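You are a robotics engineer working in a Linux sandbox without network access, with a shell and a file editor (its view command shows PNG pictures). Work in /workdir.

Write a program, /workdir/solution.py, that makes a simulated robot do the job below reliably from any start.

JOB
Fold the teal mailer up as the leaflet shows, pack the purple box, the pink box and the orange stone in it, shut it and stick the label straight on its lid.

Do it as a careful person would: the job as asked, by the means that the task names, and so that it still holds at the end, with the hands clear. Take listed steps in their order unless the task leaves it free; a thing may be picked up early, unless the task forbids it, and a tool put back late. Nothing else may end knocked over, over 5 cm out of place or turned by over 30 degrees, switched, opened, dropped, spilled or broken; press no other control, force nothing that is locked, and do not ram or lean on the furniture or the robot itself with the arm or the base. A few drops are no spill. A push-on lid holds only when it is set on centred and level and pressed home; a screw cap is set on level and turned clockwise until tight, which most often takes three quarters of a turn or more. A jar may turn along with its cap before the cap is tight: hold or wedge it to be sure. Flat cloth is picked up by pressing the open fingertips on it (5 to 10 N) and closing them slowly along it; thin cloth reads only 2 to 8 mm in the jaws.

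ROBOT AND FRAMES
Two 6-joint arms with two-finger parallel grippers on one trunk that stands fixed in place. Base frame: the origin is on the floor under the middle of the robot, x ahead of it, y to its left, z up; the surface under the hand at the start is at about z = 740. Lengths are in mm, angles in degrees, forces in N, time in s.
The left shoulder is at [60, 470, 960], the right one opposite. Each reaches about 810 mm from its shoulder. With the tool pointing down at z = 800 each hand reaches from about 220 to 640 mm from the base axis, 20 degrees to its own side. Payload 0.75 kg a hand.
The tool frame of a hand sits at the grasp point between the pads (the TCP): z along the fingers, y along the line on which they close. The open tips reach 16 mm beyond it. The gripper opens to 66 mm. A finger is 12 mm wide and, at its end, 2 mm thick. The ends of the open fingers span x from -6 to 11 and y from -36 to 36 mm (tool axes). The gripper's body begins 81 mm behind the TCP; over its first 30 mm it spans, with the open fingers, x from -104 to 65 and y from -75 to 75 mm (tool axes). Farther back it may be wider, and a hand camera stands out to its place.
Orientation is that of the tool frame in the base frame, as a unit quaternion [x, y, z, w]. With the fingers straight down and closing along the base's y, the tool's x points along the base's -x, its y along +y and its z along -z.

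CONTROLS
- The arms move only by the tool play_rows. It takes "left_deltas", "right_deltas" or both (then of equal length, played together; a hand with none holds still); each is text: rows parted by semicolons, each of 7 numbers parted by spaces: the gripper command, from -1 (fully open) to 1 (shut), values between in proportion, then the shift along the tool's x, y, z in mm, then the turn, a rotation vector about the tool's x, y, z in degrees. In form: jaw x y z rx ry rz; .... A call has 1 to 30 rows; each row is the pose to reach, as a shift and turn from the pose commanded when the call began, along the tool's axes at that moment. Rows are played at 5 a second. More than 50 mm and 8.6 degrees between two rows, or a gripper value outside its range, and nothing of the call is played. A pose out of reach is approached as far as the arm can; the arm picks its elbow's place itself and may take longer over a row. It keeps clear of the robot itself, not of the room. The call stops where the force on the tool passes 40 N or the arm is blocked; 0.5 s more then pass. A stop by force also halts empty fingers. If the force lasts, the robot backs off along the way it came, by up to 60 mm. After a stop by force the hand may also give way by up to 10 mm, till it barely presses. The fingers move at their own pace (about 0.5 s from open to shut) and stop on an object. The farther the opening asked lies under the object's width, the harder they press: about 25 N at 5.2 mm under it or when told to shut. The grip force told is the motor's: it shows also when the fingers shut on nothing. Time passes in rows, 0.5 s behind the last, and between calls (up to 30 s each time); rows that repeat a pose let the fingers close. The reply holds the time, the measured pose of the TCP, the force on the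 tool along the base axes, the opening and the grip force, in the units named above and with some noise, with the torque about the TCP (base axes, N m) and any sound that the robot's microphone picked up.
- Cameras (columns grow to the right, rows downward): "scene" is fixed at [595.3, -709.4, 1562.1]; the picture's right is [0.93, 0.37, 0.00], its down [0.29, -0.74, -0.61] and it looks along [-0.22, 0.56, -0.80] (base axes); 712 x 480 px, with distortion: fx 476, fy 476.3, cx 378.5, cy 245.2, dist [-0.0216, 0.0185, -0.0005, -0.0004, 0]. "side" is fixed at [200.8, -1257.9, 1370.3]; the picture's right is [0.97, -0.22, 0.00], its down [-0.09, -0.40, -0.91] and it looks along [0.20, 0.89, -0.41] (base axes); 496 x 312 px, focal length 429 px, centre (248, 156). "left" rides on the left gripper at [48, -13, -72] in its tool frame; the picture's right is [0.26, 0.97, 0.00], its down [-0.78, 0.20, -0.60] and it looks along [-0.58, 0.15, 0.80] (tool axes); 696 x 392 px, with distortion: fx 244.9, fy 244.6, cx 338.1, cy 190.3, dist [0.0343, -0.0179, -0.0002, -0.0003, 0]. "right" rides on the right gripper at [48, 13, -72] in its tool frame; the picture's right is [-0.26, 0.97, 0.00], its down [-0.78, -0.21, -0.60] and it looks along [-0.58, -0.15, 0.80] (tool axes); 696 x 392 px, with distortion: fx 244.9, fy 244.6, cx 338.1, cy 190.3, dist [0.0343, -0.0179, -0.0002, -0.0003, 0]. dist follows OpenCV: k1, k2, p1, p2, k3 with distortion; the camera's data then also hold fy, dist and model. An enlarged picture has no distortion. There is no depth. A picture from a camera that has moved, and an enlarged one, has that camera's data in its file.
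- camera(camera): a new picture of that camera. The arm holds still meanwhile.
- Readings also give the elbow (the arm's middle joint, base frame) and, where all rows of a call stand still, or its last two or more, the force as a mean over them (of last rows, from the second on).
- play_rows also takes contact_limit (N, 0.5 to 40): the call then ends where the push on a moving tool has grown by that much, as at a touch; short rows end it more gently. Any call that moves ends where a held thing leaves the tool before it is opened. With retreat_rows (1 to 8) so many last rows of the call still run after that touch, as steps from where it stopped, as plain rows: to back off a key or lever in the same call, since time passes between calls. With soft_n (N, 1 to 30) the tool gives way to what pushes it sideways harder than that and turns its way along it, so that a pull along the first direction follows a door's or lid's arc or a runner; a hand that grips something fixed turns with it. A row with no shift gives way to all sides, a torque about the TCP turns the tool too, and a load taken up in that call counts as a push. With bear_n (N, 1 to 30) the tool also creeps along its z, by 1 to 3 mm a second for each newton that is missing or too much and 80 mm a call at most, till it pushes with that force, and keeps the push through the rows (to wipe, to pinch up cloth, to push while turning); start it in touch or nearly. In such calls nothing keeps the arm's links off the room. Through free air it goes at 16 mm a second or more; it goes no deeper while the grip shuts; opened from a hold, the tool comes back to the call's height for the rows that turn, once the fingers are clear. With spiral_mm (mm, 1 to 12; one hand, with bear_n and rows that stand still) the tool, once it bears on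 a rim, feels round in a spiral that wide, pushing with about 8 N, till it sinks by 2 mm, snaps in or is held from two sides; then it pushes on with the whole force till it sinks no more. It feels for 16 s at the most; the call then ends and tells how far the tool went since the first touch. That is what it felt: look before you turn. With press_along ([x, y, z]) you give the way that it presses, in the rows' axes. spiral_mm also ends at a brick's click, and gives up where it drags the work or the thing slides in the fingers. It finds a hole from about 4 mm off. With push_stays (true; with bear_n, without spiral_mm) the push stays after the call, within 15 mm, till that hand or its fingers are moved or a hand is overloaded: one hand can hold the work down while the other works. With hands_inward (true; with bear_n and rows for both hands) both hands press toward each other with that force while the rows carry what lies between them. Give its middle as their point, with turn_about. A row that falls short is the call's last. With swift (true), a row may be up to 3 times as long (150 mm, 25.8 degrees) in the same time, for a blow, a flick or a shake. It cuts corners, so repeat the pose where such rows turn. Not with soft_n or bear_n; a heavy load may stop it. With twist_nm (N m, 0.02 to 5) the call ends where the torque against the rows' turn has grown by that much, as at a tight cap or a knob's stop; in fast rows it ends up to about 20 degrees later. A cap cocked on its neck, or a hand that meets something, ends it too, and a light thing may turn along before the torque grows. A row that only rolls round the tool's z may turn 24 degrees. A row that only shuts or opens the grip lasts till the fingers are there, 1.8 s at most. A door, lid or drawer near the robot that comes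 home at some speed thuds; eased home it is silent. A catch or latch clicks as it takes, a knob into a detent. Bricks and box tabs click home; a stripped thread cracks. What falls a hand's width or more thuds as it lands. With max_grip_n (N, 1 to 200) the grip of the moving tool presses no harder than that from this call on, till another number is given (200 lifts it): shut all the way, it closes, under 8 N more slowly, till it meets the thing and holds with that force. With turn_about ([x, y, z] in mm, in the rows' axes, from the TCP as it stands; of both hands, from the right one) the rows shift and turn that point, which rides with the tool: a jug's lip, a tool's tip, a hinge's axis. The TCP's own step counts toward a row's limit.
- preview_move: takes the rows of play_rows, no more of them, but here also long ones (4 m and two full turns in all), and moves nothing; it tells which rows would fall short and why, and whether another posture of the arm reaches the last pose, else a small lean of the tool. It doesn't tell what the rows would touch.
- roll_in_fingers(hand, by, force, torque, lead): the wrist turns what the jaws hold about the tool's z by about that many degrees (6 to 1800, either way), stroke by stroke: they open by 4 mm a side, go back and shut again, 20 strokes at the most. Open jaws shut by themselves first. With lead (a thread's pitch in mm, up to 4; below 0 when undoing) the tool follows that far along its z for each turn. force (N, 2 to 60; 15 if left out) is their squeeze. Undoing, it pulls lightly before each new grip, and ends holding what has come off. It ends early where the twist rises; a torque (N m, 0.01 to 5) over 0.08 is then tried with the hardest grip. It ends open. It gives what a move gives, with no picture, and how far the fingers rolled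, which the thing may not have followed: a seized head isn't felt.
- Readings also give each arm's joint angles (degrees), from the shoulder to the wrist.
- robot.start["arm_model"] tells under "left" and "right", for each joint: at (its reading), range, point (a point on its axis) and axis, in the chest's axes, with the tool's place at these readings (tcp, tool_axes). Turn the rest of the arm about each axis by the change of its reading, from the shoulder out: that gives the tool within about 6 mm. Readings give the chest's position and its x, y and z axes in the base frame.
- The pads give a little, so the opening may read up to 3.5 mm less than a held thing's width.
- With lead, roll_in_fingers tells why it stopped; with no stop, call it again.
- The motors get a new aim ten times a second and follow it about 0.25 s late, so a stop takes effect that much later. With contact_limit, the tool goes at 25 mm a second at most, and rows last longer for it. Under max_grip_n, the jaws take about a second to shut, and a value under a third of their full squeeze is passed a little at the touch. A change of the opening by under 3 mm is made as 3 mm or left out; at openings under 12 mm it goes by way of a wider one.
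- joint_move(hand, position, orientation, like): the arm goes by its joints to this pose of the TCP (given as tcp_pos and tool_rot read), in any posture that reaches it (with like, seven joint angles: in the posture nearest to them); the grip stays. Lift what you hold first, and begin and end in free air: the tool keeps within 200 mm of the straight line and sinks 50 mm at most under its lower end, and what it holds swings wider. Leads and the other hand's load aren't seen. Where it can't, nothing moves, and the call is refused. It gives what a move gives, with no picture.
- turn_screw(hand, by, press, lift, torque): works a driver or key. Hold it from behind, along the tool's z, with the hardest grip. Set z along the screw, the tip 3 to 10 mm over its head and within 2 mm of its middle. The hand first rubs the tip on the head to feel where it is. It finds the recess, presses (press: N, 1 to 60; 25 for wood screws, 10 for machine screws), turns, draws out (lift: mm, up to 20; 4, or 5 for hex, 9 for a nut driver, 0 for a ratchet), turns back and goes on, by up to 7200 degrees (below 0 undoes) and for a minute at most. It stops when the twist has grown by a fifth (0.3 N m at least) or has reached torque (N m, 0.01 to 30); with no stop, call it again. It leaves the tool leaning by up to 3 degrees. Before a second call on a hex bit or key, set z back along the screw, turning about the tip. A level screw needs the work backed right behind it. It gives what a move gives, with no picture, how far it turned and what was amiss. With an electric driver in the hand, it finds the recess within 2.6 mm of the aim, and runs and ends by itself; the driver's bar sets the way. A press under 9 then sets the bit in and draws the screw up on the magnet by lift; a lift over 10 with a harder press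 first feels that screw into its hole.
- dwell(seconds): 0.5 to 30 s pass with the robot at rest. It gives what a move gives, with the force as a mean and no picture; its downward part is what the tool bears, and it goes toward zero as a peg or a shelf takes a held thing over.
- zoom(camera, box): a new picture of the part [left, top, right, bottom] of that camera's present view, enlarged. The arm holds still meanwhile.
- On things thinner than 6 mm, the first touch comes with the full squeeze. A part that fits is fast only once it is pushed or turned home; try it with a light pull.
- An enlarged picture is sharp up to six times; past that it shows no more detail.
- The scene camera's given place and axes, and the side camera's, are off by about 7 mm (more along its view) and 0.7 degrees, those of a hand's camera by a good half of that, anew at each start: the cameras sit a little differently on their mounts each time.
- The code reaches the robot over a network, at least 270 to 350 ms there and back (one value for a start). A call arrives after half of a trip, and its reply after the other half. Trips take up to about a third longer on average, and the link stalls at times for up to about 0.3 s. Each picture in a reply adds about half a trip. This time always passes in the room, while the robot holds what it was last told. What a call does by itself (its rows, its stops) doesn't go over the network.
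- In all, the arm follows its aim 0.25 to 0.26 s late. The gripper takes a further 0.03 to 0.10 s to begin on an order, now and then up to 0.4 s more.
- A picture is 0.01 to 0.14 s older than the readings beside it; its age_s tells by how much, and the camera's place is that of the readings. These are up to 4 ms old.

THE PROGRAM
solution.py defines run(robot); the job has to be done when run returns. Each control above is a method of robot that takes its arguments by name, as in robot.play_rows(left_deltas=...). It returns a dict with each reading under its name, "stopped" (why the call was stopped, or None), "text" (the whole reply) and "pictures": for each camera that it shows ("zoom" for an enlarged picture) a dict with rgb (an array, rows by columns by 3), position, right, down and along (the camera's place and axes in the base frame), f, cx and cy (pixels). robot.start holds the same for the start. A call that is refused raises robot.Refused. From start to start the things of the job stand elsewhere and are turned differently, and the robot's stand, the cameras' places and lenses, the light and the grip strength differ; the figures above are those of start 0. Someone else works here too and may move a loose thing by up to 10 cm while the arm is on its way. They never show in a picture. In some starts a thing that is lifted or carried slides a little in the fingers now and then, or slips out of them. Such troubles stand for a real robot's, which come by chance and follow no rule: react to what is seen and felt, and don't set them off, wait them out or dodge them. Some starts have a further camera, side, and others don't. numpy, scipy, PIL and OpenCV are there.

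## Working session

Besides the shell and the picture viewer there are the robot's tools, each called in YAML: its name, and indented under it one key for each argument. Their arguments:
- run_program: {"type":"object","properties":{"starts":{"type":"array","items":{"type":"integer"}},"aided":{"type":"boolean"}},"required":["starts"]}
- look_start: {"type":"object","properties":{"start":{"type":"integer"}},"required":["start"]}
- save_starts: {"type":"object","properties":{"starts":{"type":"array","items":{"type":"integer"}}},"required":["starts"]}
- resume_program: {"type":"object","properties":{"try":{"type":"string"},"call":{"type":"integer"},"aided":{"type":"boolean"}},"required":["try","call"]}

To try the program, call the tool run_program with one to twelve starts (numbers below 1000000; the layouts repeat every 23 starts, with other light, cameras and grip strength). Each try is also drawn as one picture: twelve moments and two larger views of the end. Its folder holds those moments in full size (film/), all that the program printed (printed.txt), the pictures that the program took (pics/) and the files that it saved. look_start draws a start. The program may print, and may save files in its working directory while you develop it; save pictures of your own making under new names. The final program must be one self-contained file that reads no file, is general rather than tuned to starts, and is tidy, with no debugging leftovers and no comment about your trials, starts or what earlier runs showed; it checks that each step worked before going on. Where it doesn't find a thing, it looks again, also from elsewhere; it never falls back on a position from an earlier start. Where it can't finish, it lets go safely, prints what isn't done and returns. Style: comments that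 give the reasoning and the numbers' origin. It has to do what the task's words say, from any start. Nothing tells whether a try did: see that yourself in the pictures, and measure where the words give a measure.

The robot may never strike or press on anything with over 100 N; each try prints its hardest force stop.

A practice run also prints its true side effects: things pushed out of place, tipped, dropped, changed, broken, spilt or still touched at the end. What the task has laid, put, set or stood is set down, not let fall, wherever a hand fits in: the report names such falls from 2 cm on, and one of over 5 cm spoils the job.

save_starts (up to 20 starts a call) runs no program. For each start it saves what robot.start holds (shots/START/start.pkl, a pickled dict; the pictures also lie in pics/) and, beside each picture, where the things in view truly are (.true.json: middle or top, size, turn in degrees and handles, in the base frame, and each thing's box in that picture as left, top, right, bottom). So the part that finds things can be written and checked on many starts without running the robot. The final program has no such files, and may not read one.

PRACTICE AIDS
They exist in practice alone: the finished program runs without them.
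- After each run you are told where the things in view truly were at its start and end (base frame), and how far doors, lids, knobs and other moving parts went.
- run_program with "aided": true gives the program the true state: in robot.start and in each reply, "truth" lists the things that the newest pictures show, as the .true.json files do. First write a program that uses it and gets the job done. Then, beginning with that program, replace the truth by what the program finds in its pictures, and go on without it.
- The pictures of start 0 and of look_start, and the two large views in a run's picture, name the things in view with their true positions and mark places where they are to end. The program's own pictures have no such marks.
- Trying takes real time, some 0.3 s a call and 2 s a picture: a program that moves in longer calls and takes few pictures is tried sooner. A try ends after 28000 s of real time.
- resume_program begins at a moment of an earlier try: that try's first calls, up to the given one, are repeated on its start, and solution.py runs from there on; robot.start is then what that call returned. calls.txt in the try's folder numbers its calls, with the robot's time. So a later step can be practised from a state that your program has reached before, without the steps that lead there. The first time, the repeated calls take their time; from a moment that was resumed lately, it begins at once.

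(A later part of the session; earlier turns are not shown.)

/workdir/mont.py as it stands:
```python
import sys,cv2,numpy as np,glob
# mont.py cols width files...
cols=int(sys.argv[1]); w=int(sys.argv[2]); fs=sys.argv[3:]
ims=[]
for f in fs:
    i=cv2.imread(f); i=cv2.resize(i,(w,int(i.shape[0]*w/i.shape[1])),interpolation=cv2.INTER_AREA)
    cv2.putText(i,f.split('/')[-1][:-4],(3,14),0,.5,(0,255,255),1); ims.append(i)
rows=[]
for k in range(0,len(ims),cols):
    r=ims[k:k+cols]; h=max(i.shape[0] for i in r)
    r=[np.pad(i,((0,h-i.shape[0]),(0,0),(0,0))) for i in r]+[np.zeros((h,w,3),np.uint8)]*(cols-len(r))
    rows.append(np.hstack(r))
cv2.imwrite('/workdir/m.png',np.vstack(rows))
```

View /workdir/m.png

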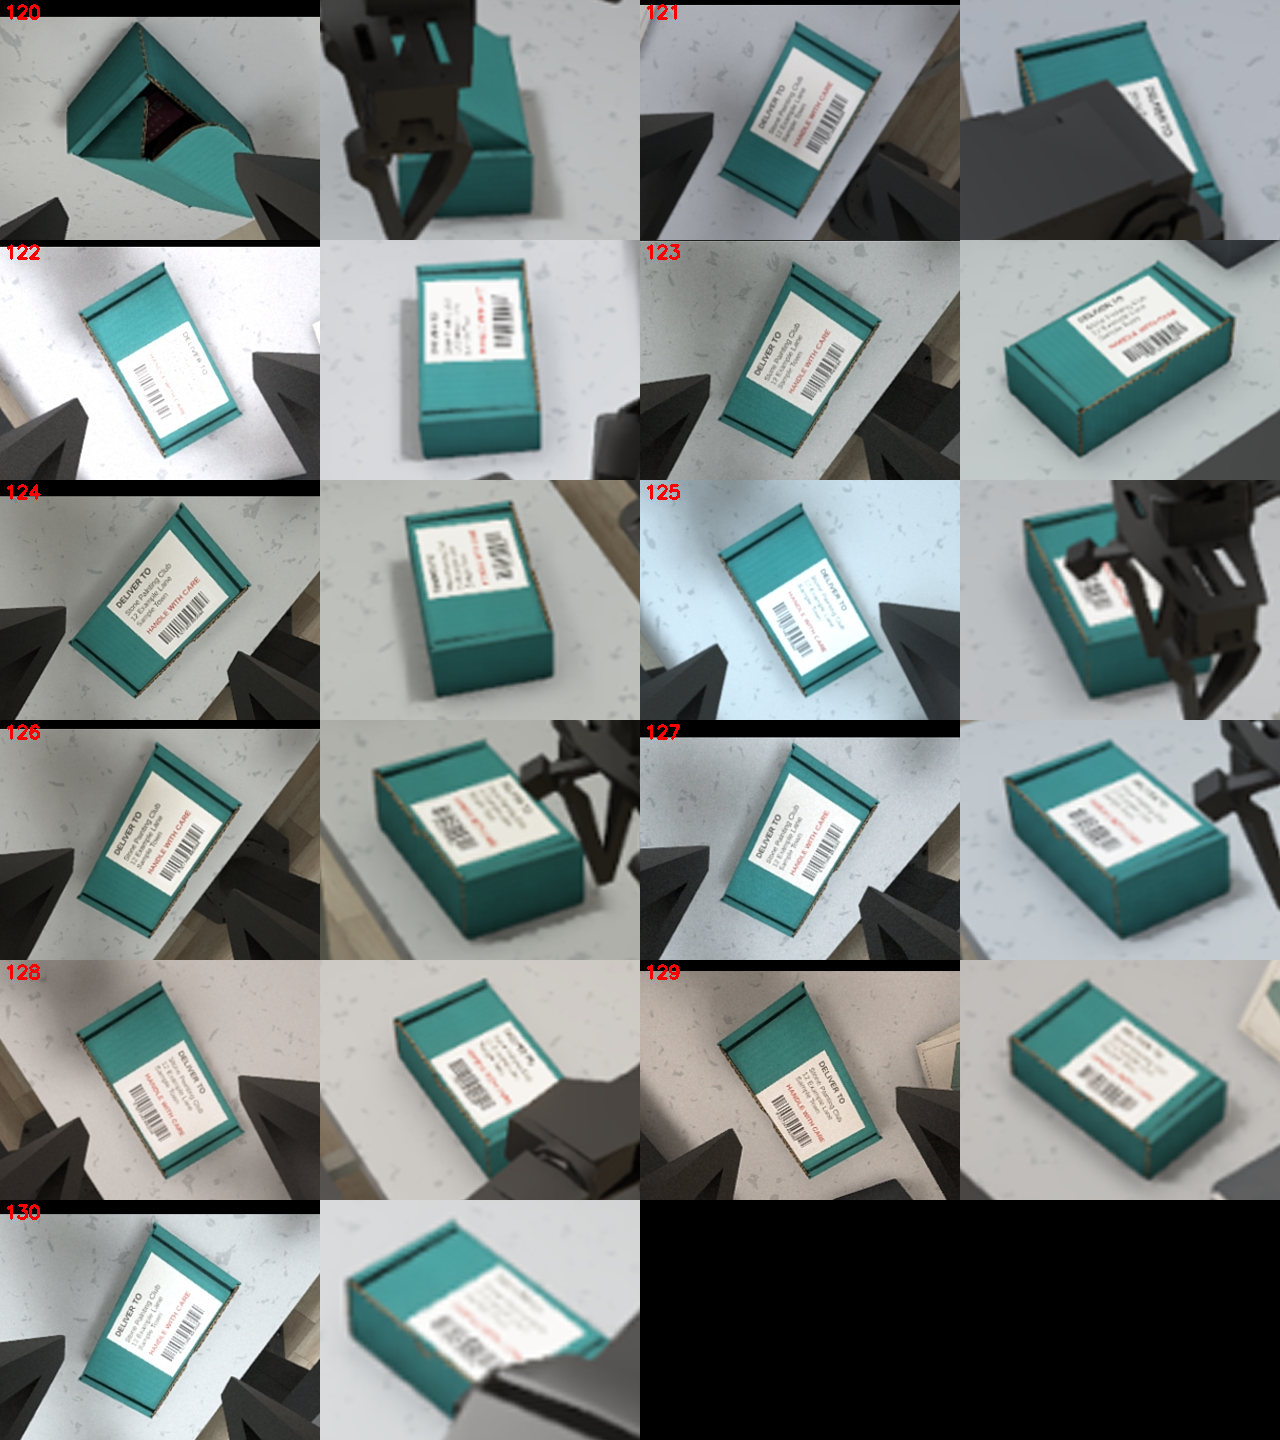

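View /workdir/runs/160_start120/film.png

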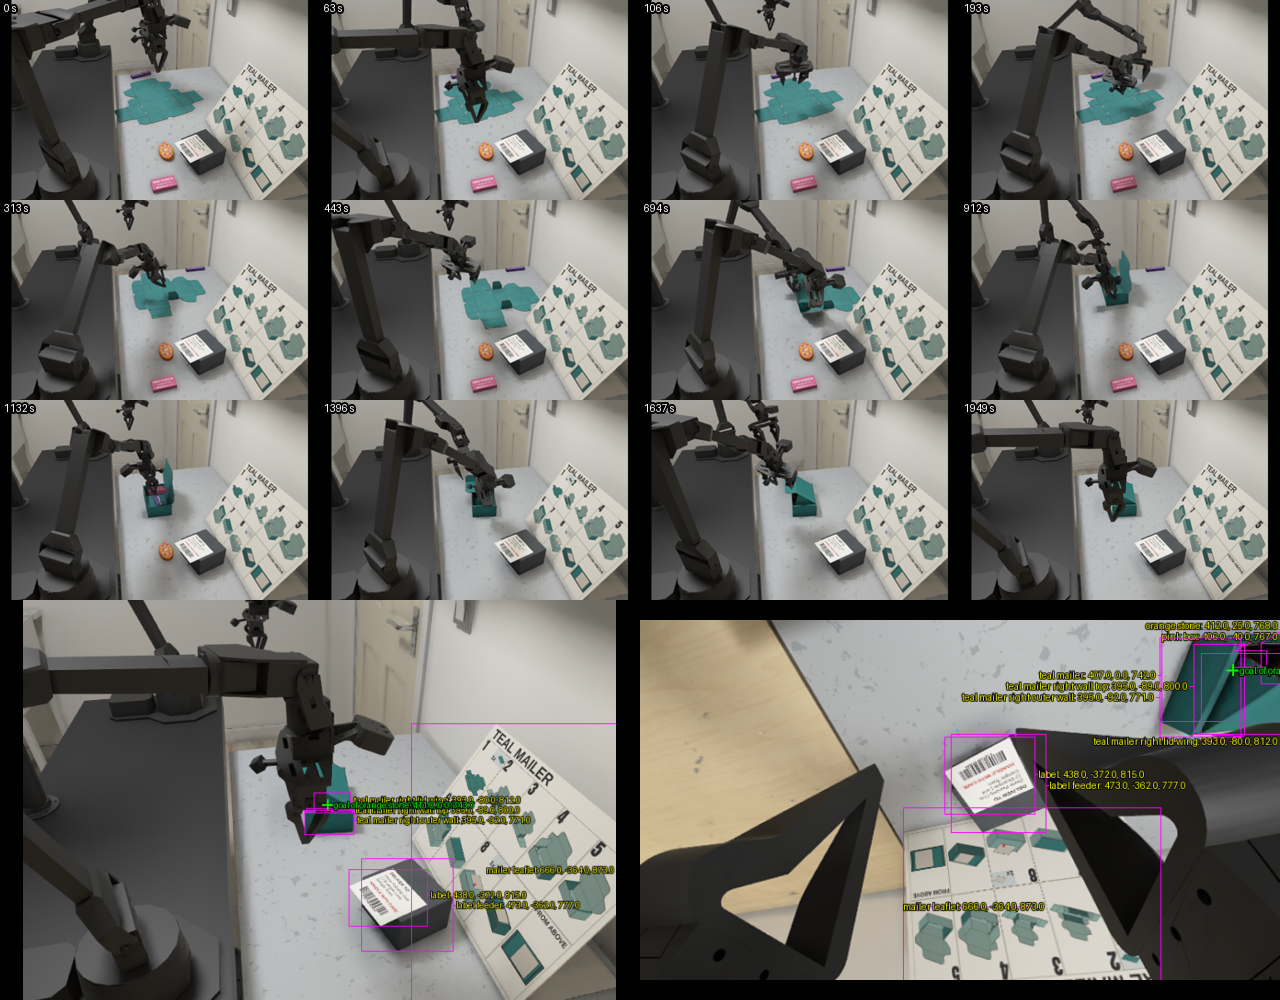

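```bash
cd /workdir && ls src && cat src/i_*.py
```

```text
a_base.py
b_see.py
b_things.py
c_cal.py
d_shape.py
e_survey.py
f_goods.py
g_carry.py
h_fold.py
i_lid.py
j_label.py
k_job.py
z_dev.py


# ---------------------------------------------------------------- packing and shutting

# The three do not fit side by side with room for fingers, so the long box goes in first and the other two across it.
# All stay clear of the walls, where the lid's wings and flap come down.
# name: X and Y in the mailer, the height of what it lies on, the turn of its long side.
BERTHS = {"purple box": (3, 4, CARD, 0), "pink box": (37, 5, CARD + 16, 90), "orange stone": (-28, 5, CARD + 16, 90)}
CLOSED = {"lid": 91, "flap": 89}


def berth_of(mailer, name):
    x, y, z, turn = BERTHS[name]
    return Thing(mailer.at(x, y, z + GOODS[name][2] / 2), mailer.yaw + turn, GOODS[name])


def lid_ways(mailer, tag):
    """Ways to take the upright lid from above, just under the flap's crease."""
    Q = mailer.frames()["lid"][0]
    for x, slant, roll in itertools.product((20, 45), (0, 15, 30), (0, 180)):
        R = turned(Q[:, 2] * slant * -TAGS[tag]) @ tool_axes(-Q[:, 1], Q[:, 2]) @ about_z(roll)
        station = (mailer.on("lid", TAGS[tag] * x, 200), R, jaw_for(40))
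        yield slant / 8 + x / 10, [backed(station, 85), station]


def wing_ways(mailer, tag):
    """Ways to push a wing round with the shut fingers, from behind the upright lid."""
    s, name = TAGS[tag], "wing " + tag
    for lean, slant, roll in itertools.product((25, 40), (15, 30, 45), range(0, 360, 45)):
        arc = [touching(mailer.folded({name: a}), name, (s * 120, 176), leaning(-mailer.axes[:, 1], np.interp(a, [0, 100], [5, lean]), -s * slant, roll))
               for a in np.linspace(mailer.angles[name] - 20, peak_of(name), 16)]
        yield 0, [raised(arc[0], 50)] + arc


def steady_ways(mailer, tag):
    """Ways to press the box on the table by the outer edge of a side wall."""
    s = TAGS[tag]
    for lean, roll in itertools.product((20, 30, 40), (0, 180)):
        station = (mailer.at(s * 91, -10, 62.5), leaning(s * mailer.axes[:, 0], lean, 0, roll), SHUT)
        yield abs(lean - 30) / 5, [raised(station, 50), station]


def flap_ways(mailer, tag):
    """Ways to pinch the flap and bend it forward. The lid is left where it stands."""
    Q = mailer.frames()["flap"][0]
    for x, slant, roll, peak in itertools.product((10, 30), (0, 15, 30), (0, 180), (100, 90, 80)):
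        R = turned(Q[:, 2] * slant * -TAGS[tag]) @ tool_axes(-Q[:, 1], Q[:, 2]) @ about_z(roll)
        grip = (mailer.on("flap", TAGS[tag] * x, 228), R, jaw_for(40))
        arc = [carried(grip, "flap", mailer, mailer.folded({"flap": a})) for a in np.linspace(mailer.angles["flap"], peak, 9)[1:]]
        yield slant / 8 + (100 - peak), [backed(grip, 60), grip] + arc


def shut_ways(mailer, tag):
    """The near finger bends the flap down and in, so that it passes inside the front wall; the far one takes the lid home."""
    s, rear = TAGS[tag], mailer.axes[:, 1]
    for x, slant, roll in itertools.product((10, 30), (0, 15, 30), (0, 180)):
        def tips(lid, flap):
            shape = mailer.folded({"lid": lid, "flap": flap})
            return shape.on("flap", s * x, np.interp(lid, [15, 50, 64, 73], [252, 244, 243, 233]), -CARD / 2), shape.on("lid", s * x, 181, -CARD / 2)

        def station(near, far):
            across = unit(far - near)
            R = turned(across * s * slant) @ tool_axes(cross(across, mailer.axes[:, 0]), across) @ about_z(roll)
            return (near + far) / 2 - R[:, 2] * 5 * sind(slant), R, jaw_for(np.linalg.norm(far - near))

        span = 66 * unit(rear + 0.3 * UP)
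        stations = [station(tips(*a)[0], tips(*a)[0] + span) for a in ((0, mailer.angles["flap"] - 12), (4, 60), (14, 75), (28, 88), (40, 98))]
        stations += [station(*tips(*a)) for a in ((48, 108), (50, 118), (58, 118), (66, 114), (73, 104))]
        stations += [station(tips(lid, 90)[1] - opening * (rear * cosd(lean) + UP * sind(lean)), tips(lid, 90)[1])
                     for lid, opening, lean in ((81, 44, 12), (90, 50, 8))]
        yield slant / 8, [raised(stations[0], 35)] + stations


class Closer(Folder):
    def plan_packing(self, mailer):
        """The cost of packing the goods, each with the hand on whose side it lies. It is higher if one has to be moved first."""
        total, packed = 0, []
        for name in BERTHS:
            berth, side = berth_of(mailer, name), side_of(self.things[name])
            ways = list(carry_ways(self.things[name], berth, mailer))
            around = self.around(side, GOODS, [as_met(mailer, name)], [])
            around.things += packed
            cost = self.best(side, ways, around, 10)[0]
            if np.isinf(cost):
                cost = 60 + self.best(side, [(cost, stations[2:]) for cost, stations in ways], around, 10)[0]
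            total, packed = total + cost, packed + [berth.solid]
        return total

    def well_packed(self, name):
        """Whether it lies in the tray, under the lid and clear of where its wings and flap come down."""
        x, y, z = self.mailer.local(self.things[name].solid.points).T
        return np.abs(x).max() < 77 and -46 < y.min() and y.max() < 58 and z.max() < 57

    def examine(self, name):
        """See how one of the goods has come to lie in the tray, from steep enough to look over the walls."""
        middle, views = self.things[name].middle, []
        for side in SIDES:
            self.park(other_side(side))
            views += [self.peer(side, vec(*middle[:2], TABLE + 30), 240, slant) for slant in (0, 25)]
        self.things[name] = find_fallen(views, name, middle, self.mailer)

    def pack(self, name):
        """Lay one of the goods in its berth, and see that it is there."""
        berth = berth_of(self.mailer, name)
        self.spot(name)
        thing = self.things[name]        # it may have slipped from the jaws before, in the tray or beside it
        if in_tray(thing, self.mailer):
            self.examine(name)
            if self.well_packed(name) and (np.linalg.norm(self.things[name].middle - berth.middle) < 12 or not self.plan_shift(name, berth)[2]):
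                return
        else:
            self.things[name] = Thing((*thing.middle[:2], TABLE + thing.size[2] / 2), thing.yaw, thing.size)
            if not self.plan_shift(name, berth)[2] and not self.put_aside(name, card_points(self.mailer), berth):
                raise Trouble(f"the hands find no way to the tray with the {name}")
        self.shift(name, berth)
        self.locate()
        self.spot(name)
        if not self.well_packed(name):
            raise Trouble(f"the {name} does not lie where it should")

    def plan_wing(self, mailer, side):
        name = "wing " + TAG_OF[side]
        return self.pair(side, wing_ways(mailer, TAG_OF[side]), [name], lid_ways(mailer, TAG_OF[other_side(side)]), ["lid", "flap"], swung(mailer, name))

    def fold_wing(self, side):
        """One hand holds the lid while the other folds a wing."""
        name, holder = "wing " + TAG_OF[side], other_side(side)
        _, work, hold = self.staged(lambda mailer: self.plan_wing(mailer, side), f"fold the {name}")
        self.approach(side, work)
        self.take_hold(holder, *hold)
        self.bear_down(holder, 4)
        self.push_round(side, name, work, self.mailer.angles[name] - 20)
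        self.mailer = self.mailer.folded({name: rest_of(name)})
        self.let_go(holder, 85)
        self.locate(name)
        if self.mailer.angles[name] < 84:
            raise Trouble(f"the {name} has not stayed in")

    def plan_lid(self, mailer, ways):
        """One hand works on the lid while the other presses the box down."""
        return cheapest(self.pair(side, ways(mailer, TAG_OF[side]), branch("lid"), steady_ways(mailer, tag), side_panels(tag) + ["wing " + tag], [mailer])
                        for side, tag in zip(SIDES, "RL"))

    def steadied(self, ways, purpose):
        side, work, hold = self.staged(lambda mailer: self.plan_lid(mailer, ways), purpose)
        self.approach(side, work)
        self.press(other_side(side), hold)
        return side, work

    def fold_flap(self):
        side, (above, grip, *arc) = self.steadied(flap_ways, "fold the flap")
        self.take_hold(side, above, grip)
        self.go(side, arc, turn=5, free=False)
        self.go(side, arc[-2:3:-1], turn=5, free=False)
        self.let_go(side)
        self.mailer = self.mailer.folded({"flap": rest_after(self.mailer.angles["flap"] + np.linalg.norm(turn_of(arc[-1][1] @ grip[1].T)))})
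        self.lift_off(other_side(side))
        self.locate("flap")
        if self.mailer.angles["flap"] < 30:
            raise Trouble("the flap has not stayed bent")

    def shut(self):
        side, (_, *path) = self.steadied(shut_ways, "shut the lid")
        self.go(side, path[:1], step=15)
        for part in (path[1:7], path[7:9], path[9:10], path[10:11], path[11:]):
            self.go(side, part, step=5, turn=3, glide=True, free=False)
        self.go(side, [self.arms[side].pushing(path[-1], -8 * UP)], step=4, free=False)
        self.go(side, [path[-1], raised(path[-1], 70)], step=10, free=False)
        self.mailer = self.mailer.folded(CLOSED)
        self.lift_off(other_side(side))
        self.see_shut()

    def see_shut(self):
        """Unless its flap is in, the lid springs half way open."""
        self.locate("lid")
        if self.mailer.angles["lid"] < 75:
            raise Trouble("the lid has not stayed shut")
        self.mailer = self.mailer.folded(CLOSED)
```

```bash
cd /workdir && ls runs/160_start120/pics/*.png | tail -44 | xargs -n1 basename | tr '\n' ' '; echo; sed -n 455,520p runs/160_start120/calls.txt | cut -c1-150
```

```text
453_right.png 456_right.png 458_right.png 460_right.png 467_right.png 474_left.png 476_right.png 479_left.png 493_left.png 495_right.png 509_left.png 511_right.png 526_left.png 528_right.png 546_left.png 548_right.png 554_left.png 556_right.png 574_left.png 576_right.png 582_left.png 584_right.png 601_left.png 603_right.png 609_left.png 611_right.png 627_left.png 629_right.png 636_left.png 638_right.png 654_left.png 656_right.png 663_left.png 665_right.png 681_left.png 683_right.png 689_left.png 691_right.png 708_left.png 710_right.png 716_left.png 718_right.png 735_left.png 737_right.png 
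455 1310.4 s play_rows
456 1310.8 s camera
457 1316.2 s play_rows
458 1321.2 s play_rows
459 1325.5 s play_rows
460 1326.8 s play_rows
461 1329.5 s play_rows
462 1331.1 s play_rows
463 1332.7 s play_rows
464 1334.6 s play_rows
465 1340.3 s play_rows
466 1343.0 s play_rows
467 1345.2 s play_rows
468 1347.0 s play_rows
469 1350.6 s play_rows
470 1350.9 s camera
471 1354.1 s play_rows
472 1354.5 s camera
473 1360.0 s play_rows
474 1364.5 s play_rows
475 1368.8 s play_rows
476 1370.3 s play_rows
477 1372.9 s play_rows
478 1374.4 s play_rows
479 1381.4 s play_rows
480 1382.8 s play_rows
481 1384.9 s play_rows
482 1386.4 s play_rows
483 1388.0 s play_rows
484 1389.5 s play_rows
485 1391.2 s play_rows
486 1394.4 s play_rows
487 1396.3 s play_rows
488 1400.0 s play_rows
489 1400.3 s camera
490 1403.7 s play_rows
491 1404.1 s camera
492 1408.3 s play_rows
493 1411.4 s play_rows
494 1415.4 s play_rows
495 1419.5 s play_rows
496 1423.8 s play_rows
497 1424.1 s camera
498 1428.3 s play_rows
499 1428.6 s camera
500 1435.0 s play_rows
501 1439.8 s play_rows
502 1444.4 s play_rows
503 1445.8 s play_rows
504 1448.6 s play_rows
505 1450.1 s play_rows
506 1457.0 s play_rows
507 1459.0 s play_rows
508 1461.0 s play_rows
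509 1462.5 s play_rows
510 1464.7 s play_rows
511 1466.2 s play_rows
512 1467.9 s play_rows
513 1470.6 s play_rows
514 1472.5 s play_rows
515 1477.9 s play_rows
516 1478.3 s camera
517 1482.0 s play_rows
518 1482.4 s camera
519 1486.6 s play_rows
520 1489.7 s play_rows
```

```bash
cd /workdir && cat src/k_job.py && P=runs/160_start120/pics && python3 mont.py 3 640 $P/493_left.png $P/495_right.png $P/509_left.png $P/511_right.png $P/526_left.png $P/528_right.png $P/546_left.png $P/548_right.png $P/554_left.png $P/556_right.png $P/574_left.png $P/576_right.png
```

```text
# ---------------------------------------------------------------- the job

class Job(Labeller):
    def plan_finish(self, mailer):
        """The cost of all the work on the lid and the label."""
        total = 0
        for side in ("right", "left"):
            total += self.plan_wing(mailer, side)[0] if total < np.inf else 0
            mailer = mailer.folded({"wing " + TAG_OF[side]: 92})
        for plan, shape in ((lambda m: self.plan_lid(m, flap_ways), {}), (lambda m: self.plan_lid(m, shut_ways), {"flap": 52}),
                            (self.plan_label, CLOSED)):
            total += plan(mailer.folded(shape))[0] if total < np.inf else 0
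        return total,

    def place_tray(self):
        """Best is a place that suits the rest of the job too, so that the packed box need not be moved again."""
        def plan(mailer):
            cost = self.plan_packing(mailer)
            return cost + (min(self.plan_finish(mailer)[0], 220) if cost < np.inf else 0),

        self.staged(plan, "pack the box", 200)

    def place_packed_tray(self):
        self.things = {name: thing for name, thing in self.things.items() if name not in GOODS}      # they ride along
        self.staged(self.plan_finish, "finish the box", 190)

    def steps(self):
        """What is done, how, and which creases have to be measured anew if it goes wrong."""
        steps = [("finding the things", self.survey, None),
                 ("folding up a first ear", self.make_handle, ["back ear L", "back ear R"])]
        steps += [(f"folding the {name}", partial(self.crease, name), [name])
                  for name in ("back ear L", "back ear R", "front", "front ear L", "front ear R", "outer L", "outer R")]
        steps += [("fetching the goods", self.fetch, []),
                  ("raising the walls and rolling the sides", self.build_tray, ["back", "front", *branch("outer L"), *branch("outer R")]),
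                  ("placing the tray", self.place_tray, [])]
        steps += [(f"packing the {name}", partial(self.pack, name), []) for name in BERTHS]
        steps += [("placing the packed tray", self.place_packed_tray, [])]
        steps += [(f"folding the lid's {side} wing", partial(self.fold_wing, side), ["wing " + TAG_OF[side]]) for side in ("right", "left")]
        return steps + [("folding the flap", self.fold_flap, ["flap"]), ("shutting the lid", self.shut, ["lid", "flap"]),
                        ("laying the label on the lid", self.lay_label, []), ("pressing the label on", self.smooth, [])]

    def withdraw(self):
        """Set down what is carried, let go, and take both hands up and aside."""
        for side, arm in self.arms.items():
            tip, R = arm.tip()
            try:
                if self.load and arm.jaw == SHUT and arm.opening > 10:
                    self.go(side, [(vec(*tip[:2], TABLE + 6), R)], step=10, free=False, contact_limit=12)
            except (Trouble, self.robot.Refused):
                pass         # it has touched down
        self.load = None
        for side, arm in self.arms.items():
            here = arm.tip() + (jaw_for(arm.opening + 20 * (arm.opening > 1)),)
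            try:
                if here[0][2] < TABLE + 230:
                    self.go(side, [here] * 3 + [backed(here, 50), raised(backed(here, 50), 30)], step=12, free=False, max_grip_n=200)
            except (Trouble, self.robot.Refused):
                pass         # it is as far back as it reaches
        if self.mailer and not self.mailer.locked():
            self.mailer = self.mailer.folded({name: min(self.mailer.angles[name], rest) for name, rest in (("back", 46), ("front", 72))})
        for side in SIDES:
            try:
                self.park(side)
            except (Trouble, self.robot.Refused):
                pass         # it stays where it was stopped

    def attempt(self, words, step, creases):
        """Do a step, trying again as often as bad luck can explain. Returns whether it has worked."""
        for count in range(8):
            try:
                if count and creases is not None:
                    self.locate(*creases)
                step()
                return True
            except Exception as trouble:       # a refused call, or a fit that a bad picture upsets, is met in the same way
                print(f"While {words}: {trouble}.")
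                self.withdraw()
        return False


def run(robot):
    job = Job(robot)
    steps = job.steps()
    for k, step in enumerate(steps):
        if not job.attempt(*step):
            print("Not done:", "; ".join(words for words, _, _ in steps[k:]) + ".")
            return
    job.withdraw()
    print("The mailer is folded, packed, shut and labelled.")
```

View /workdir/m.png

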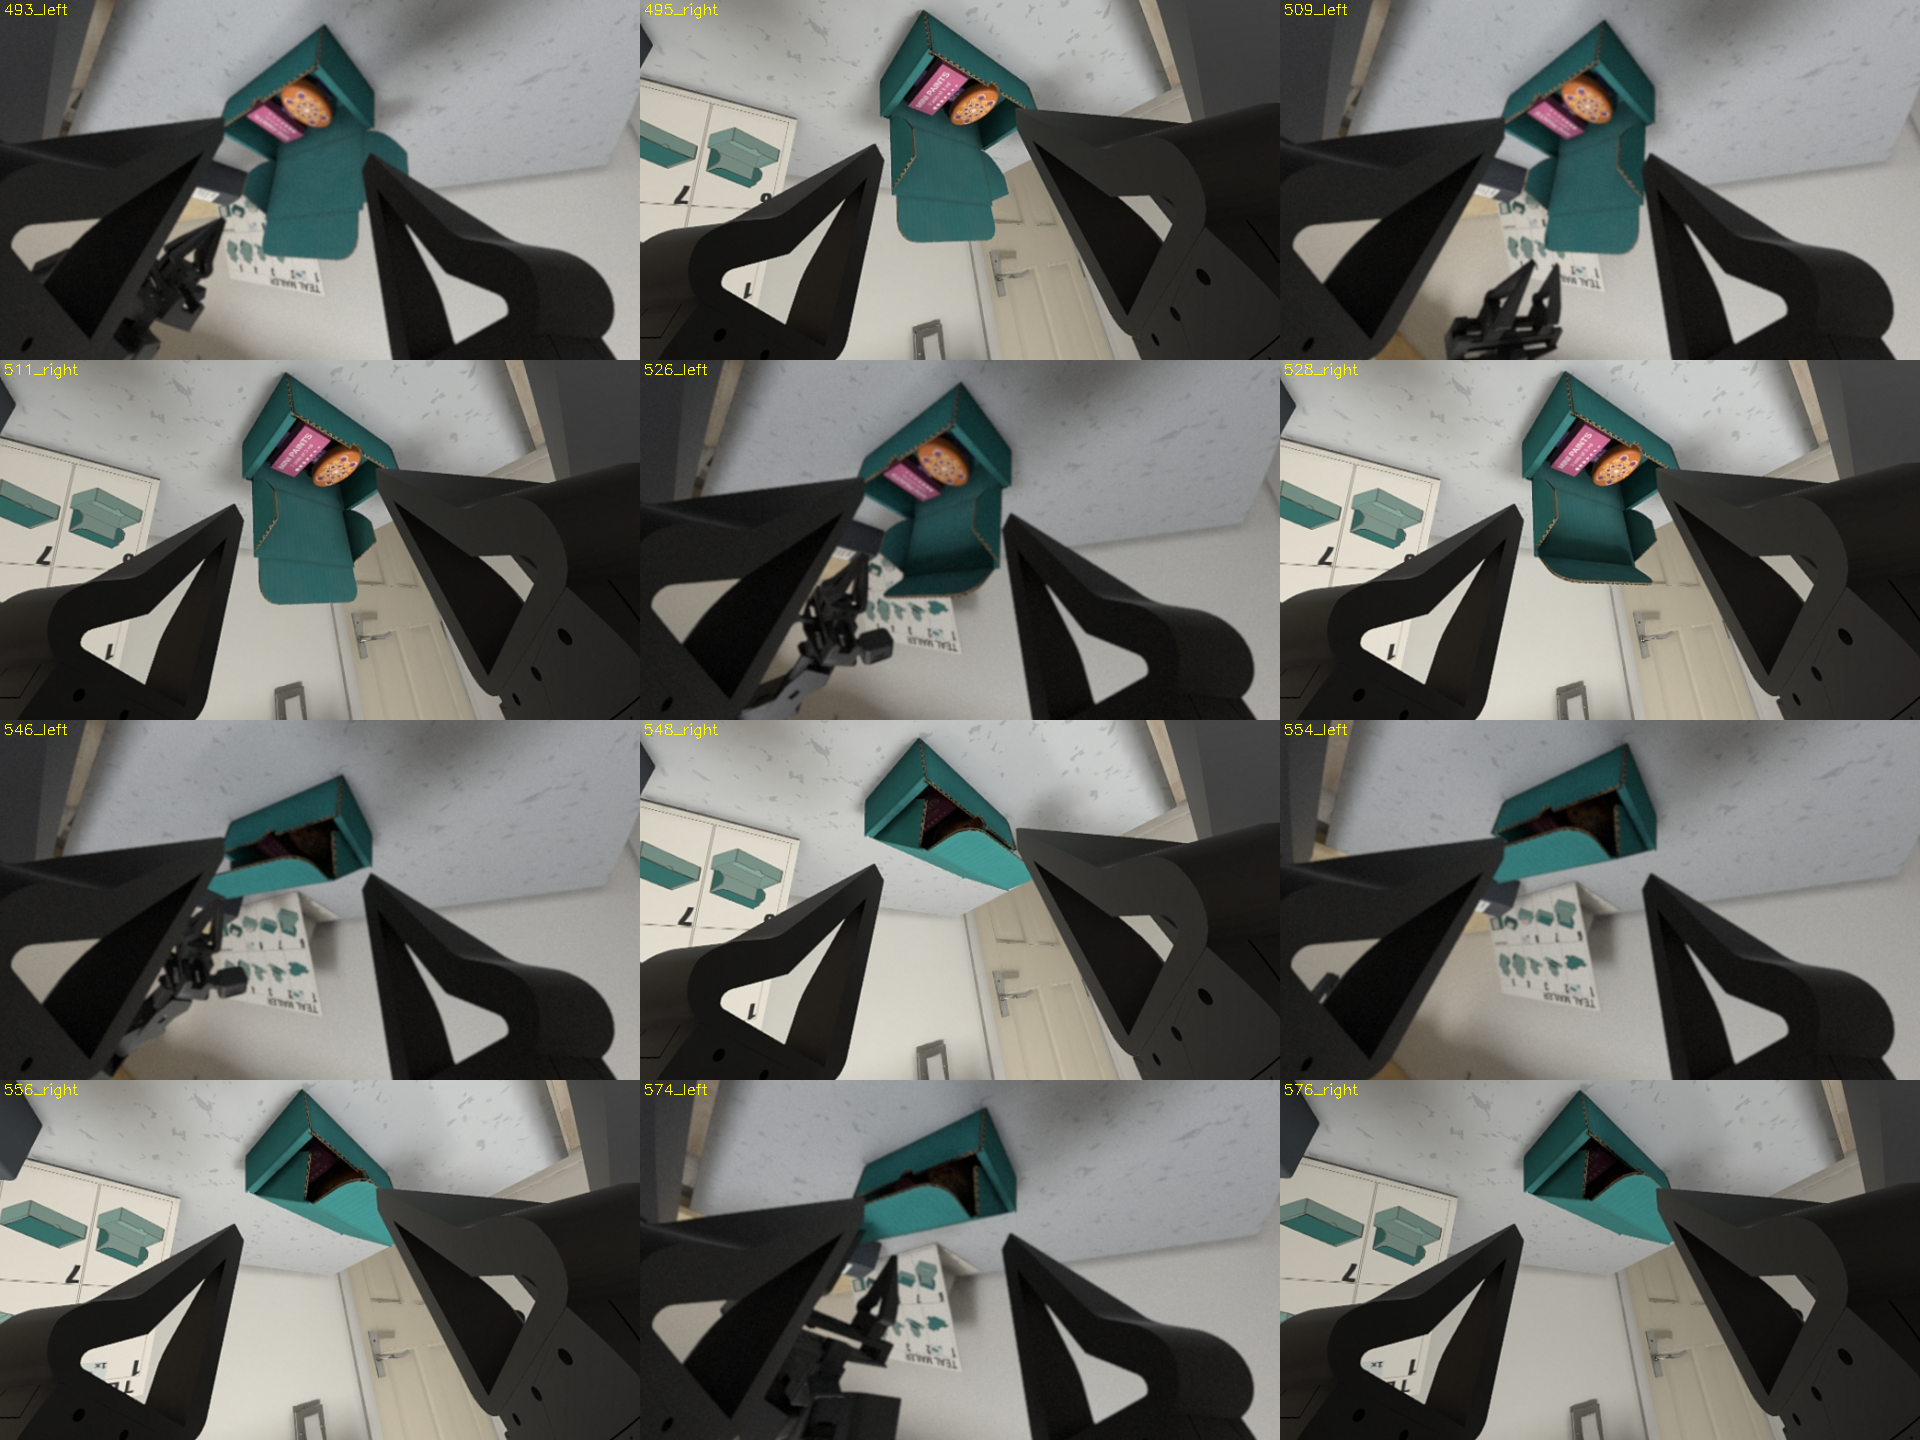

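```bash
cd /workdir && cat src/z_dev.py && cat build.py && cat x.py
```

```text
# ---------------------------------------------------------------- development only
import pickle, os, sys, time, traceback
np.set_printoptions(precision=1, suppress=True, linewidth=220)
LOG = open('log.txt', 'a', buffering=1)
def log(*a): print(*a, file=LOG)
TN={'floor':'teal mailer','front':'front wall','back':'back wall','lid':'lid','flap':'tuck flap'}
for t,w in (('L','left'),('R','right')):
    TN.update({f'front ear {t}':f'{w} front ear',f'back ear {t}':f'{w} back ear',f'outer {t}':f'{w} outer wall',f'top {t}':f'{w} wall top',f'inner {t}':f'{w} inner wall',f'wing {t}':f'{w} lid wing'})
SHORT={k:''.join(w[0] for w in k.split()) if ' ' in k else k[:2] for k in TN}; SHORT['floor']='TIP'
WATCH=set(); TRACE=set(); PREVIEW=set()
def hook(cls,name):
    def deco(f):
        old=getattr(cls,name) if isinstance(cls,type) else globals()[name]
        new=lambda *a,**k: f(old,*a,**k)
        if isinstance(cls,type): setattr(cls,name,new)
        else: globals()[name]=new
    return deco
@hook(Rig,'call')
def _(old,J,name,**k):
    if name=='play_rows' and PREVIEW&{f.name for f in traceback.extract_stack()}:
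        p=J.robot.preview_move(**{a:b for a,b in k.items() if 'deltas' in a}); J.n+=1; log('  preview',J.n,p['text'][:400])
    r=old(J,name,**k); J.n=getattr(J,'n',0)+1
    if 'out of reach' in r['text']: log('  reach:',r['text'][:300],{s:(a.q.round(),a.q_aim.round()) for s,a in J.arms.items()})
    if r.get('stopped') or r.get('heard') or 'out of reach' in r['text']: log('  !',J.n,r.get('stopped'),r.get('heard'),'reach'*('out of reach' in r['text']))
    if 'truth' in r:
        J.truth=getattr(J,'truth',{})
        for t in r['truth']: J.truth[t['name'].replace('teal mailer ','')]=dict(t,n=J.n)
    return r
def keep(v): return dict({k:getattr(v,k) for k in ('p','R','f','centre','dist','readings')},png=cv2.imencode('.png',v.rgb)[1],white=getattr(v,'white',1.0))
@hook(View,'balance')
def _(old,v,w): v.white=w; old(v,w)
def dump(J,tag,**k):
    if 'DRY' in globals(): return
    os.makedirs('v',exist_ok=True); pickle.dump(dict(_pack(k),truth=getattr(J,'truth',None),n=J.n),open(f'v/{J.n:04d}_{tag}.pkl','wb'))
def _pack(v):
    if isinstance(v,View): return keep(v)
    if type(v).__name__ in globals() and isinstance(globals()[type(v).__name__],type) and type(v).__module__==_pack.__module__: return ('__obj',type(v).__name__,_pack(v.__dict__))
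    if isinstance(v,dict): return {k:_pack(x) for k,x in v.items()}
    if type(v) in (list,tuple): return type(v)(_pack(x) for x in v)
    return v
def START0(): return dict(pickle.load(open('/workdir/shots/22/start.pkl','rb')))
def _unpack(v):
    if type(v) is tuple and len(v)==3 and isinstance(v[0],str) and v[0]=='__obj':
        o=globals()[v[1]].__new__(globals()[v[1]]); o.__dict__.update(_unpack(v[2])); getattr(o,'angles',{}).setdefault('floor',0.0); return o
    if isinstance(v,dict) and 'png' in v:
        w=View(dict(rgb=cv2.imdecode(v['png'],1),position=v['p'],right=v['R'][:,0],down=v['R'][:,1],along=v['R'][:,2],f=v['f'][0],fy=v['f'][1],cx=v['centre'][0]+.5,cy=v['centre'][1]+.5,dist=v['dist']),v['white']); w.readings=v['readings']; w.fingers=w.readings and finger_mask(Arm(w.readings[0],START0()),w); return w
    if isinstance(v,dict): return {k:_unpack(x) for k,x in v.items()}
    if type(v) in (list,tuple): return type(v)(_unpack(x) for x in v)
    return v
def save(J,name):
    pickle.dump(_pack({k:v for k,v in J.__dict__.items() if k not in ('robot','reply')}),open(f'ck_{name}.pkl','wb'))
def restore(robot,path):
    J=Job(robot); fresh=J.arms; J.__dict__.update(_unpack(pickle.load(open('/workdir/runs/'+path,'rb'))))
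    for s,a in J.arms.items(): a.__dict__.update({k:v for k,v in fresh[s].__dict__.items() if k not in a.__dict__})
    return J
def pose(m): return f'({m.x:.0f},{m.y:.0f},{m.yaw:.0f})'
def shape(J):
    T=getattr(J,'truth',{}); out=[]
    for k,a in J.mailer.angles.items():
        t=T.get(TN[k]); t=t.get('now',t.get('tilt')) if t and t['n']>=J.n-6 else None
        if abs(a-J.__dict__.setdefault('told',{}).get(k,0))>3 or (t is not None and abs(t-a)>4): out.append(f"{SHORT[k]}{a:.0f}"+(f"/{t:.0f}" if t is not None else '')); J.told[k]=a
    return ' '.join(out)
def off(J):
    t=getattr(J,'truth',{}).get('teal mailer')
    return f"e({J.mailer.x-t['centre'][0]:.1f},{J.mailer.y-t['centre'][1]:.1f},{wrap(J.mailer.yaw-t['yaw']):.1f})" if t else ''
def snap(J,tag='',centre=None,size=200):
    if 'DRY' in globals(): return
    if not hasattr(J,'scene0'): w=View(J.call('camera',camera='scene')['pictures']['scene']); J.scene0=(w.p,w.R,w.f,w.centre)
    p,R,f,c=J.scene0; q=((J.mailer.at(0,20,50) if centre is None else centre)-p)@R; u=q[:2]/q[2]*f+c; h=size*f[0]/q[2]
    reply=J.reply; r=J.call('zoom',camera='scene',box=[int(v) for v in (max(0,u[0]-h),max(0,u[1]-h*.7),min(712,u[0]+h),min(480,u[1]+h*.7))]); J.reply=reply
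    os.makedirs('s',exist_ok=True); cv2.imwrite(f's/{J.n:04d}_{tag}.png',np.asarray(r['pictures']['zoom']['rgb'])[...,::-1])
def note(J,side,tag):
    a=J.arms[side]; t,R=a.tip(); m=J.mailer
    A,B=sorted((m.local(t+s*R[:,1]*a.opening/2) for s in (1,-1)),key=lambda p:-np.hypot(*p[:2]))
    log('   ',J.n,tag,side[0],'A',A,'B',B,'lag',m.axes.T@(t-a.aim()[0]),'F',(m.axes.T@a.force).round(),'o',a.opening,J.reply.get(side+'_gripper_force'))
SPLIT=set()
def true_tray(J):
    t=getattr(J,'truth',{}).get('teal mailer')
    return f"tray{J.mailer.local(vec(*t['centre'])).round()}{wrap(t['yaw']-J.mailer.yaw):.1f}" if t and t['n']==J.n else ''
@hook(Rig,'go')
def _(old,J,side,stations,*a,**k):
    fr=sys._getframe(2); name=fr.f_code.co_name; tag=f'{name}{fr.f_lineno-fr.f_code.co_firstlineno}'
    for part in [[s] for s in stations] if tag in SPLIT else [stations]:
        try: old(J,side,part,*a,**k)
        finally:
            if name in WATCH or name in TRACE: note(J,side,tag)
        if name in WATCH: snap(J,tag); T=getattr(J,"truth",{}); log("        ",true_tray(J),*[f"{SHORT[k]}{T[v]['now']:.0f}" for k,v in TN.items() if v in T and T[v]['n']==J.n and abs(T[v].get('now',0))>3])
FITS=[]; PLAYS=[]
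@hook(Rig,'play')
def _(old,J,side,path,settle=False,from_reading=False,free=True,**k):
    a=J.arms[side]; rec=dict(side=side,free=free,fr=from_reading,q0=a.q.copy(),aim0=a.q_aim.copy(),cmd0=a.q_command.copy(),path=np.array([p[0] for p in path]),extra=a.extra_lead.copy(),load=bool(J.load))
    old(J,side,path,False,from_reading,free,**k)
    if 'DRY' not in globals():
        PLAYS.append(dict(rec,n=J.n,q=a.q.copy(),aim=a.q_aim.copy(),cmd=a.q_command.copy(),lag=a.tip()[0]-a.aim()[0],force=a.force,settle=settle,error=a.error.copy(),way=a.way.copy()))
        if len(PLAYS)%10==0: pickle.dump(PLAYS,open('plays.pkl','wb'))
    if settle and np.linalg.norm(a.tip()[0]-a.aim()[0])>1.2: J.play(side,path[-1:],from_reading=True)
@hook(None,'fit_mailer')
def _(old,m,views,loose,*a):
    r=old(m,views,loose,*a)
    if loose: FITS.append((m,views,r[2]['good'],r[2]['share']))
    return r
@hook(Surveyor,'locate')
def _(old,J,*creases,**k):
    FITS.clear(); before=J.mailer
    try: old(J,*creases,**k)
    finally:
        if FITS:
            log('   ',J.n,'loc',pose(J.mailer),f'd{np.hypot(before.x-J.mailer.x,before.y-J.mailer.y):.0f}',off(J),' '.join(f'{g}:{s:.2f}' for _,_,g,s in FITS if s>=max(f[3] for f in FITS)-1e-9 or (g,s)==FITS[0][2:]),shape(J))
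            dump(J,'loc',before=before,after=J.mailer,views=FITS[0][1],creases=creases)
@hook(Surveyor,'take_stock')
def _(old,J,views):
    r=old(J,views); T=getattr(J,'truth',{}); dump(J,'stock',views=views,mailer=J.mailer)
    log('   ',J.n,'stock',pose(J.mailer),off(J),np.array(J.table).ravel().round(),r,*[f"{n[:4]}{(t.middle-T[n]['centre'])[:2].round()}" if n in T else f'{n[:4]}{t.middle[:2].round()}' for n,t in J.things.items() if n!='feeder']); return r
@hook(Porter,'recognise')
def _(old,J,view,name):
    before=J.things[name]; r=old(J,view,name); t=getattr(J,'truth',{}).get(name); th=J.things[name]; dump(J,'rec',view=view,name=name,before=before)
    if 'DRY' not in globals(): log('   ',J.n,'rec',name,r and round(r),t and ((th.middle-t['centre']).round(1),round(wrap(th.yaw-t['yaw']-90*('stone' in name),180),1)))
    return r
@hook(Porter,'shift')
def _(old,J,name,berth): log('   ',J.n,'shift',name,J.things[name].middle[:2].round(),'->',berth.middle[:2].round()); old(J,name,berth)
@hook(Porter,'shove')
def _(old,J,name): log('   ',J.n,'shove',name); old(J,name)
@hook(Mover,'carry')
def _(old,J,goal): log('   ',J.n,'carry',pose(J.mailer),'->',pose(goal)); old(J,goal)
@hook(Mover,'take_hold')
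def _(old,J,side,*a):
    try: old(J,side,*a)
    finally:
        if 'take_hold' in TRACE or sys._getframe(2).f_code.co_name=='carry': log('   ',J.n,'hold',side,J.mailer.local(J.arms[side].tip()[0]).round(),J.arms[side].opening)
@hook(Mover,'staged')
def _(old,J,plan,purpose,*a):
    costs=[]
    def p(m):
        r=plan(m)
        if m is J.mailer: costs.append(f'{r[0]:.0f}'+(r[1][0] if len(r)>1 and isinstance(r[1],str) else ''))
        return r
    try: return old(J,p,purpose,*a)
    finally: log('   ',J.n,'plan',purpose,*costs)
@hook(None,'find_stuck_label')
def _(old,view,m):
    th,sc=old(view,m); t=getattr(JOB,'truth',{}).get('label'); log('   ',JOB.n,'stuck',m.local(th.middle),round(wrap(th.yaw-m.yaw),1),round(sc,2),pose(m),true_tray(JOB),t and (m.local(vec(*t['centre'])).round(),round(wrap(t['yaw']-m.yaw),1))); dump(JOB,'stuck',views=[view],mailer=m); return th,sc
@hook(Labeller,'spot_label')
def _(old,J):
    before=J.things['label']; old(J); t=getattr(J,'truth',{}).get('label'); th=J.things['label']
    log('   ',J.n,'label',(th.middle-before.middle).round(),t and ((th.middle-t['centre']).round(1),round(wrap(th.yaw-t['yaw']),1)))
@hook(Job,'withdraw')
def _(old,J):
    e=sys.exc_info()[1]
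    if e:
        log('  TROUBLE',J.n,e,[f.name for f in traceback.extract_tb(e.__traceback__) if f.name not in ('_','<lambda>','attempt')]); snap(J,'trouble'); J.troubles=getattr(J,'troubles',0)+1
        if J.troubles>=MOST: raise Enough
    old(J)
class Enough(Exception): pass
MOST=99
def dev(robot,start=None,until=99,most=99,watch='',trace=''):
    """start: 'NNN_startN/K' resumes at step K"""
    global JOB,MOST; MOST=most; WATCH.update(watch.split()); TRACE.update(trace.split())
    first=int(start.split('/')[1]) if start else 0
    J=JOB=restore(robot,start.replace('/','/ck_')+'.pkl') if start else Job(robot); J.n=getattr(J,'n',0); J.troubles=0
    if start and 'DRY' not in globals():
        for s,a in J.arms.items(): a.take(robot.start)
    try:
        for k,step in list(enumerate(J.steps()))[first:until]:
            save(J,k); log(f'STEP {k} @{J.n} {step[0]} t={J.reply.get("t",0):.0f} cpu={time.process_time():.0f}')
            if not J.attempt(*step): log('GAVE UP'); return J
        save(J,k+1); log(f'END {k+1} @{J.n}'); J.withdraw()
    except Enough: pass
    except Exception as e: log('CRASH Error',repr(e),[f'{f.name}:{f.lineno}' for f in traceback.extract_tb(e.__traceback__)][-7:],traceback.extract_tb(e.__traceback__)[-1].line)
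    return J
@hook(Folder,'brace')
def _(old,J,side,*a): old(J,side,*a); J.holder=side; save(J,'r'); log(f'BRACED @{J.n} {side}')
@hook(Folder,'bend_back')
def _(old,J): old(J); save(J,'b'); log(f'BENT @{J.n}')
def pick(robot,*paths):
    """the checkpoint that matches robot.start"""
    global JOB
    def miss(p):
        J=restore(robot,p); return sum(np.linalg.norm(a.tcp-robot.start[s+'_tcp_pos']) for s,a in J.arms.items())
    import glob
    paths=[q[len('/workdir/runs/'):] for p in paths for q in glob.glob('/workdir/runs/'+p)]
    p=min(paths,key=miss); log('picked',p,round(miss(p),1)); J=JOB=restore(robot,p); J.path=p
    for s,a in J.arms.items(): a.take(robot.start)
    return J
def rejoin(robot,path):
    """a checkpoint from an earlier moment, with the arms as they stand now (in free air)"""
    global JOB
    J=JOB=restore(robot,path)
    for s,a in J.arms.items():
        a.take(robot.start); a.q_aim,a.q_command=a.q.copy(),a.q+a.lead(a.q,np.zeros(6)); a.command=a.chain(a.q_command)[:2]; a.jaw=jaw_for(a.opening); J.anchor(s)
    return J
def told(J):
    snap(J,'t'); T=J.truth; log(*[f"{SHORT[k]}{T[v]['now']:.0f}" for k,v in TN.items() if v in T and T[v]['n']==J.n and abs(T[v].get('now',0))>3])
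@hook(Porter,'slid')
def _(old,J,side,name,thing,take):
    r=old(J,side,name,thing,take); t=getattr(J,'truth',{}).get(name); tip,R=J.arms[side].tip()
    log('   ',J.n,'slid',name,round(r@take[1].T@thing.axes[:,0],1),'slant',round(np.degrees(np.arccos(-R[2,2]))),'o',J.arms[side].opening); return r
@hook(Closer,'well_packed')
def _(old,J,name):
    T=getattr(J,'truth',{}); t,m=T.get(name),T.get('teal mailer')
    if t and m: log('   ',J.n,'lies',name,'true',Mailer(*m['centre'][:2],m['yaw']).local(t['centre']).round(),'seen',J.mailer.local(J.things[name].middle).round())
    return old(J,name)
@hook(None,'find_fallen')
def _(old,views,name,near,m):
    th=old(views,name,near,m); t=getattr(JOB,'truth',{}).get(name); dump(JOB,'fallen',views=views,name=name,near=near,mailer=m)
    log('   ',JOB.n,'fallen',name,m.local(th.middle).round(),'long',(m.axes.T@th.axes[:,0]*100).round(),'up',(m.axes.T@th.axes[:,2]*100).round(),'err',t and (th.middle-t['centre']).round()); return th
import sys,glob
src=''.join(open(f).read() for f in sorted(glob.glob('/workdir/src/[a-y]_*.py')))
if len(sys.argv)>1: src+=open('/workdir/src/z_dev.py').read()+'\n'+open(sys.argv[1]).read()
compile(src,'solution.py','exec'); open('/workdir/solution.py','w').write(src)
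def run(robot):
    J=rejoin(robot,'156_start102/ck_10.pkl'); J.n=457
    J.mailer=rolled(J.mailer.copy(x=400,y=125,yaw=-104),'R').folded({'outer L':30})
    J.things['orange stone']=Thing((393,-462,749),0,GOODS['orange stone'])
    for k,step in list(enumerate(J.steps()))[10:15]:
        if k==10: J.locate(*step[2])
        log('STEP',k,J.n)
        if not J.attempt(*step): break
```

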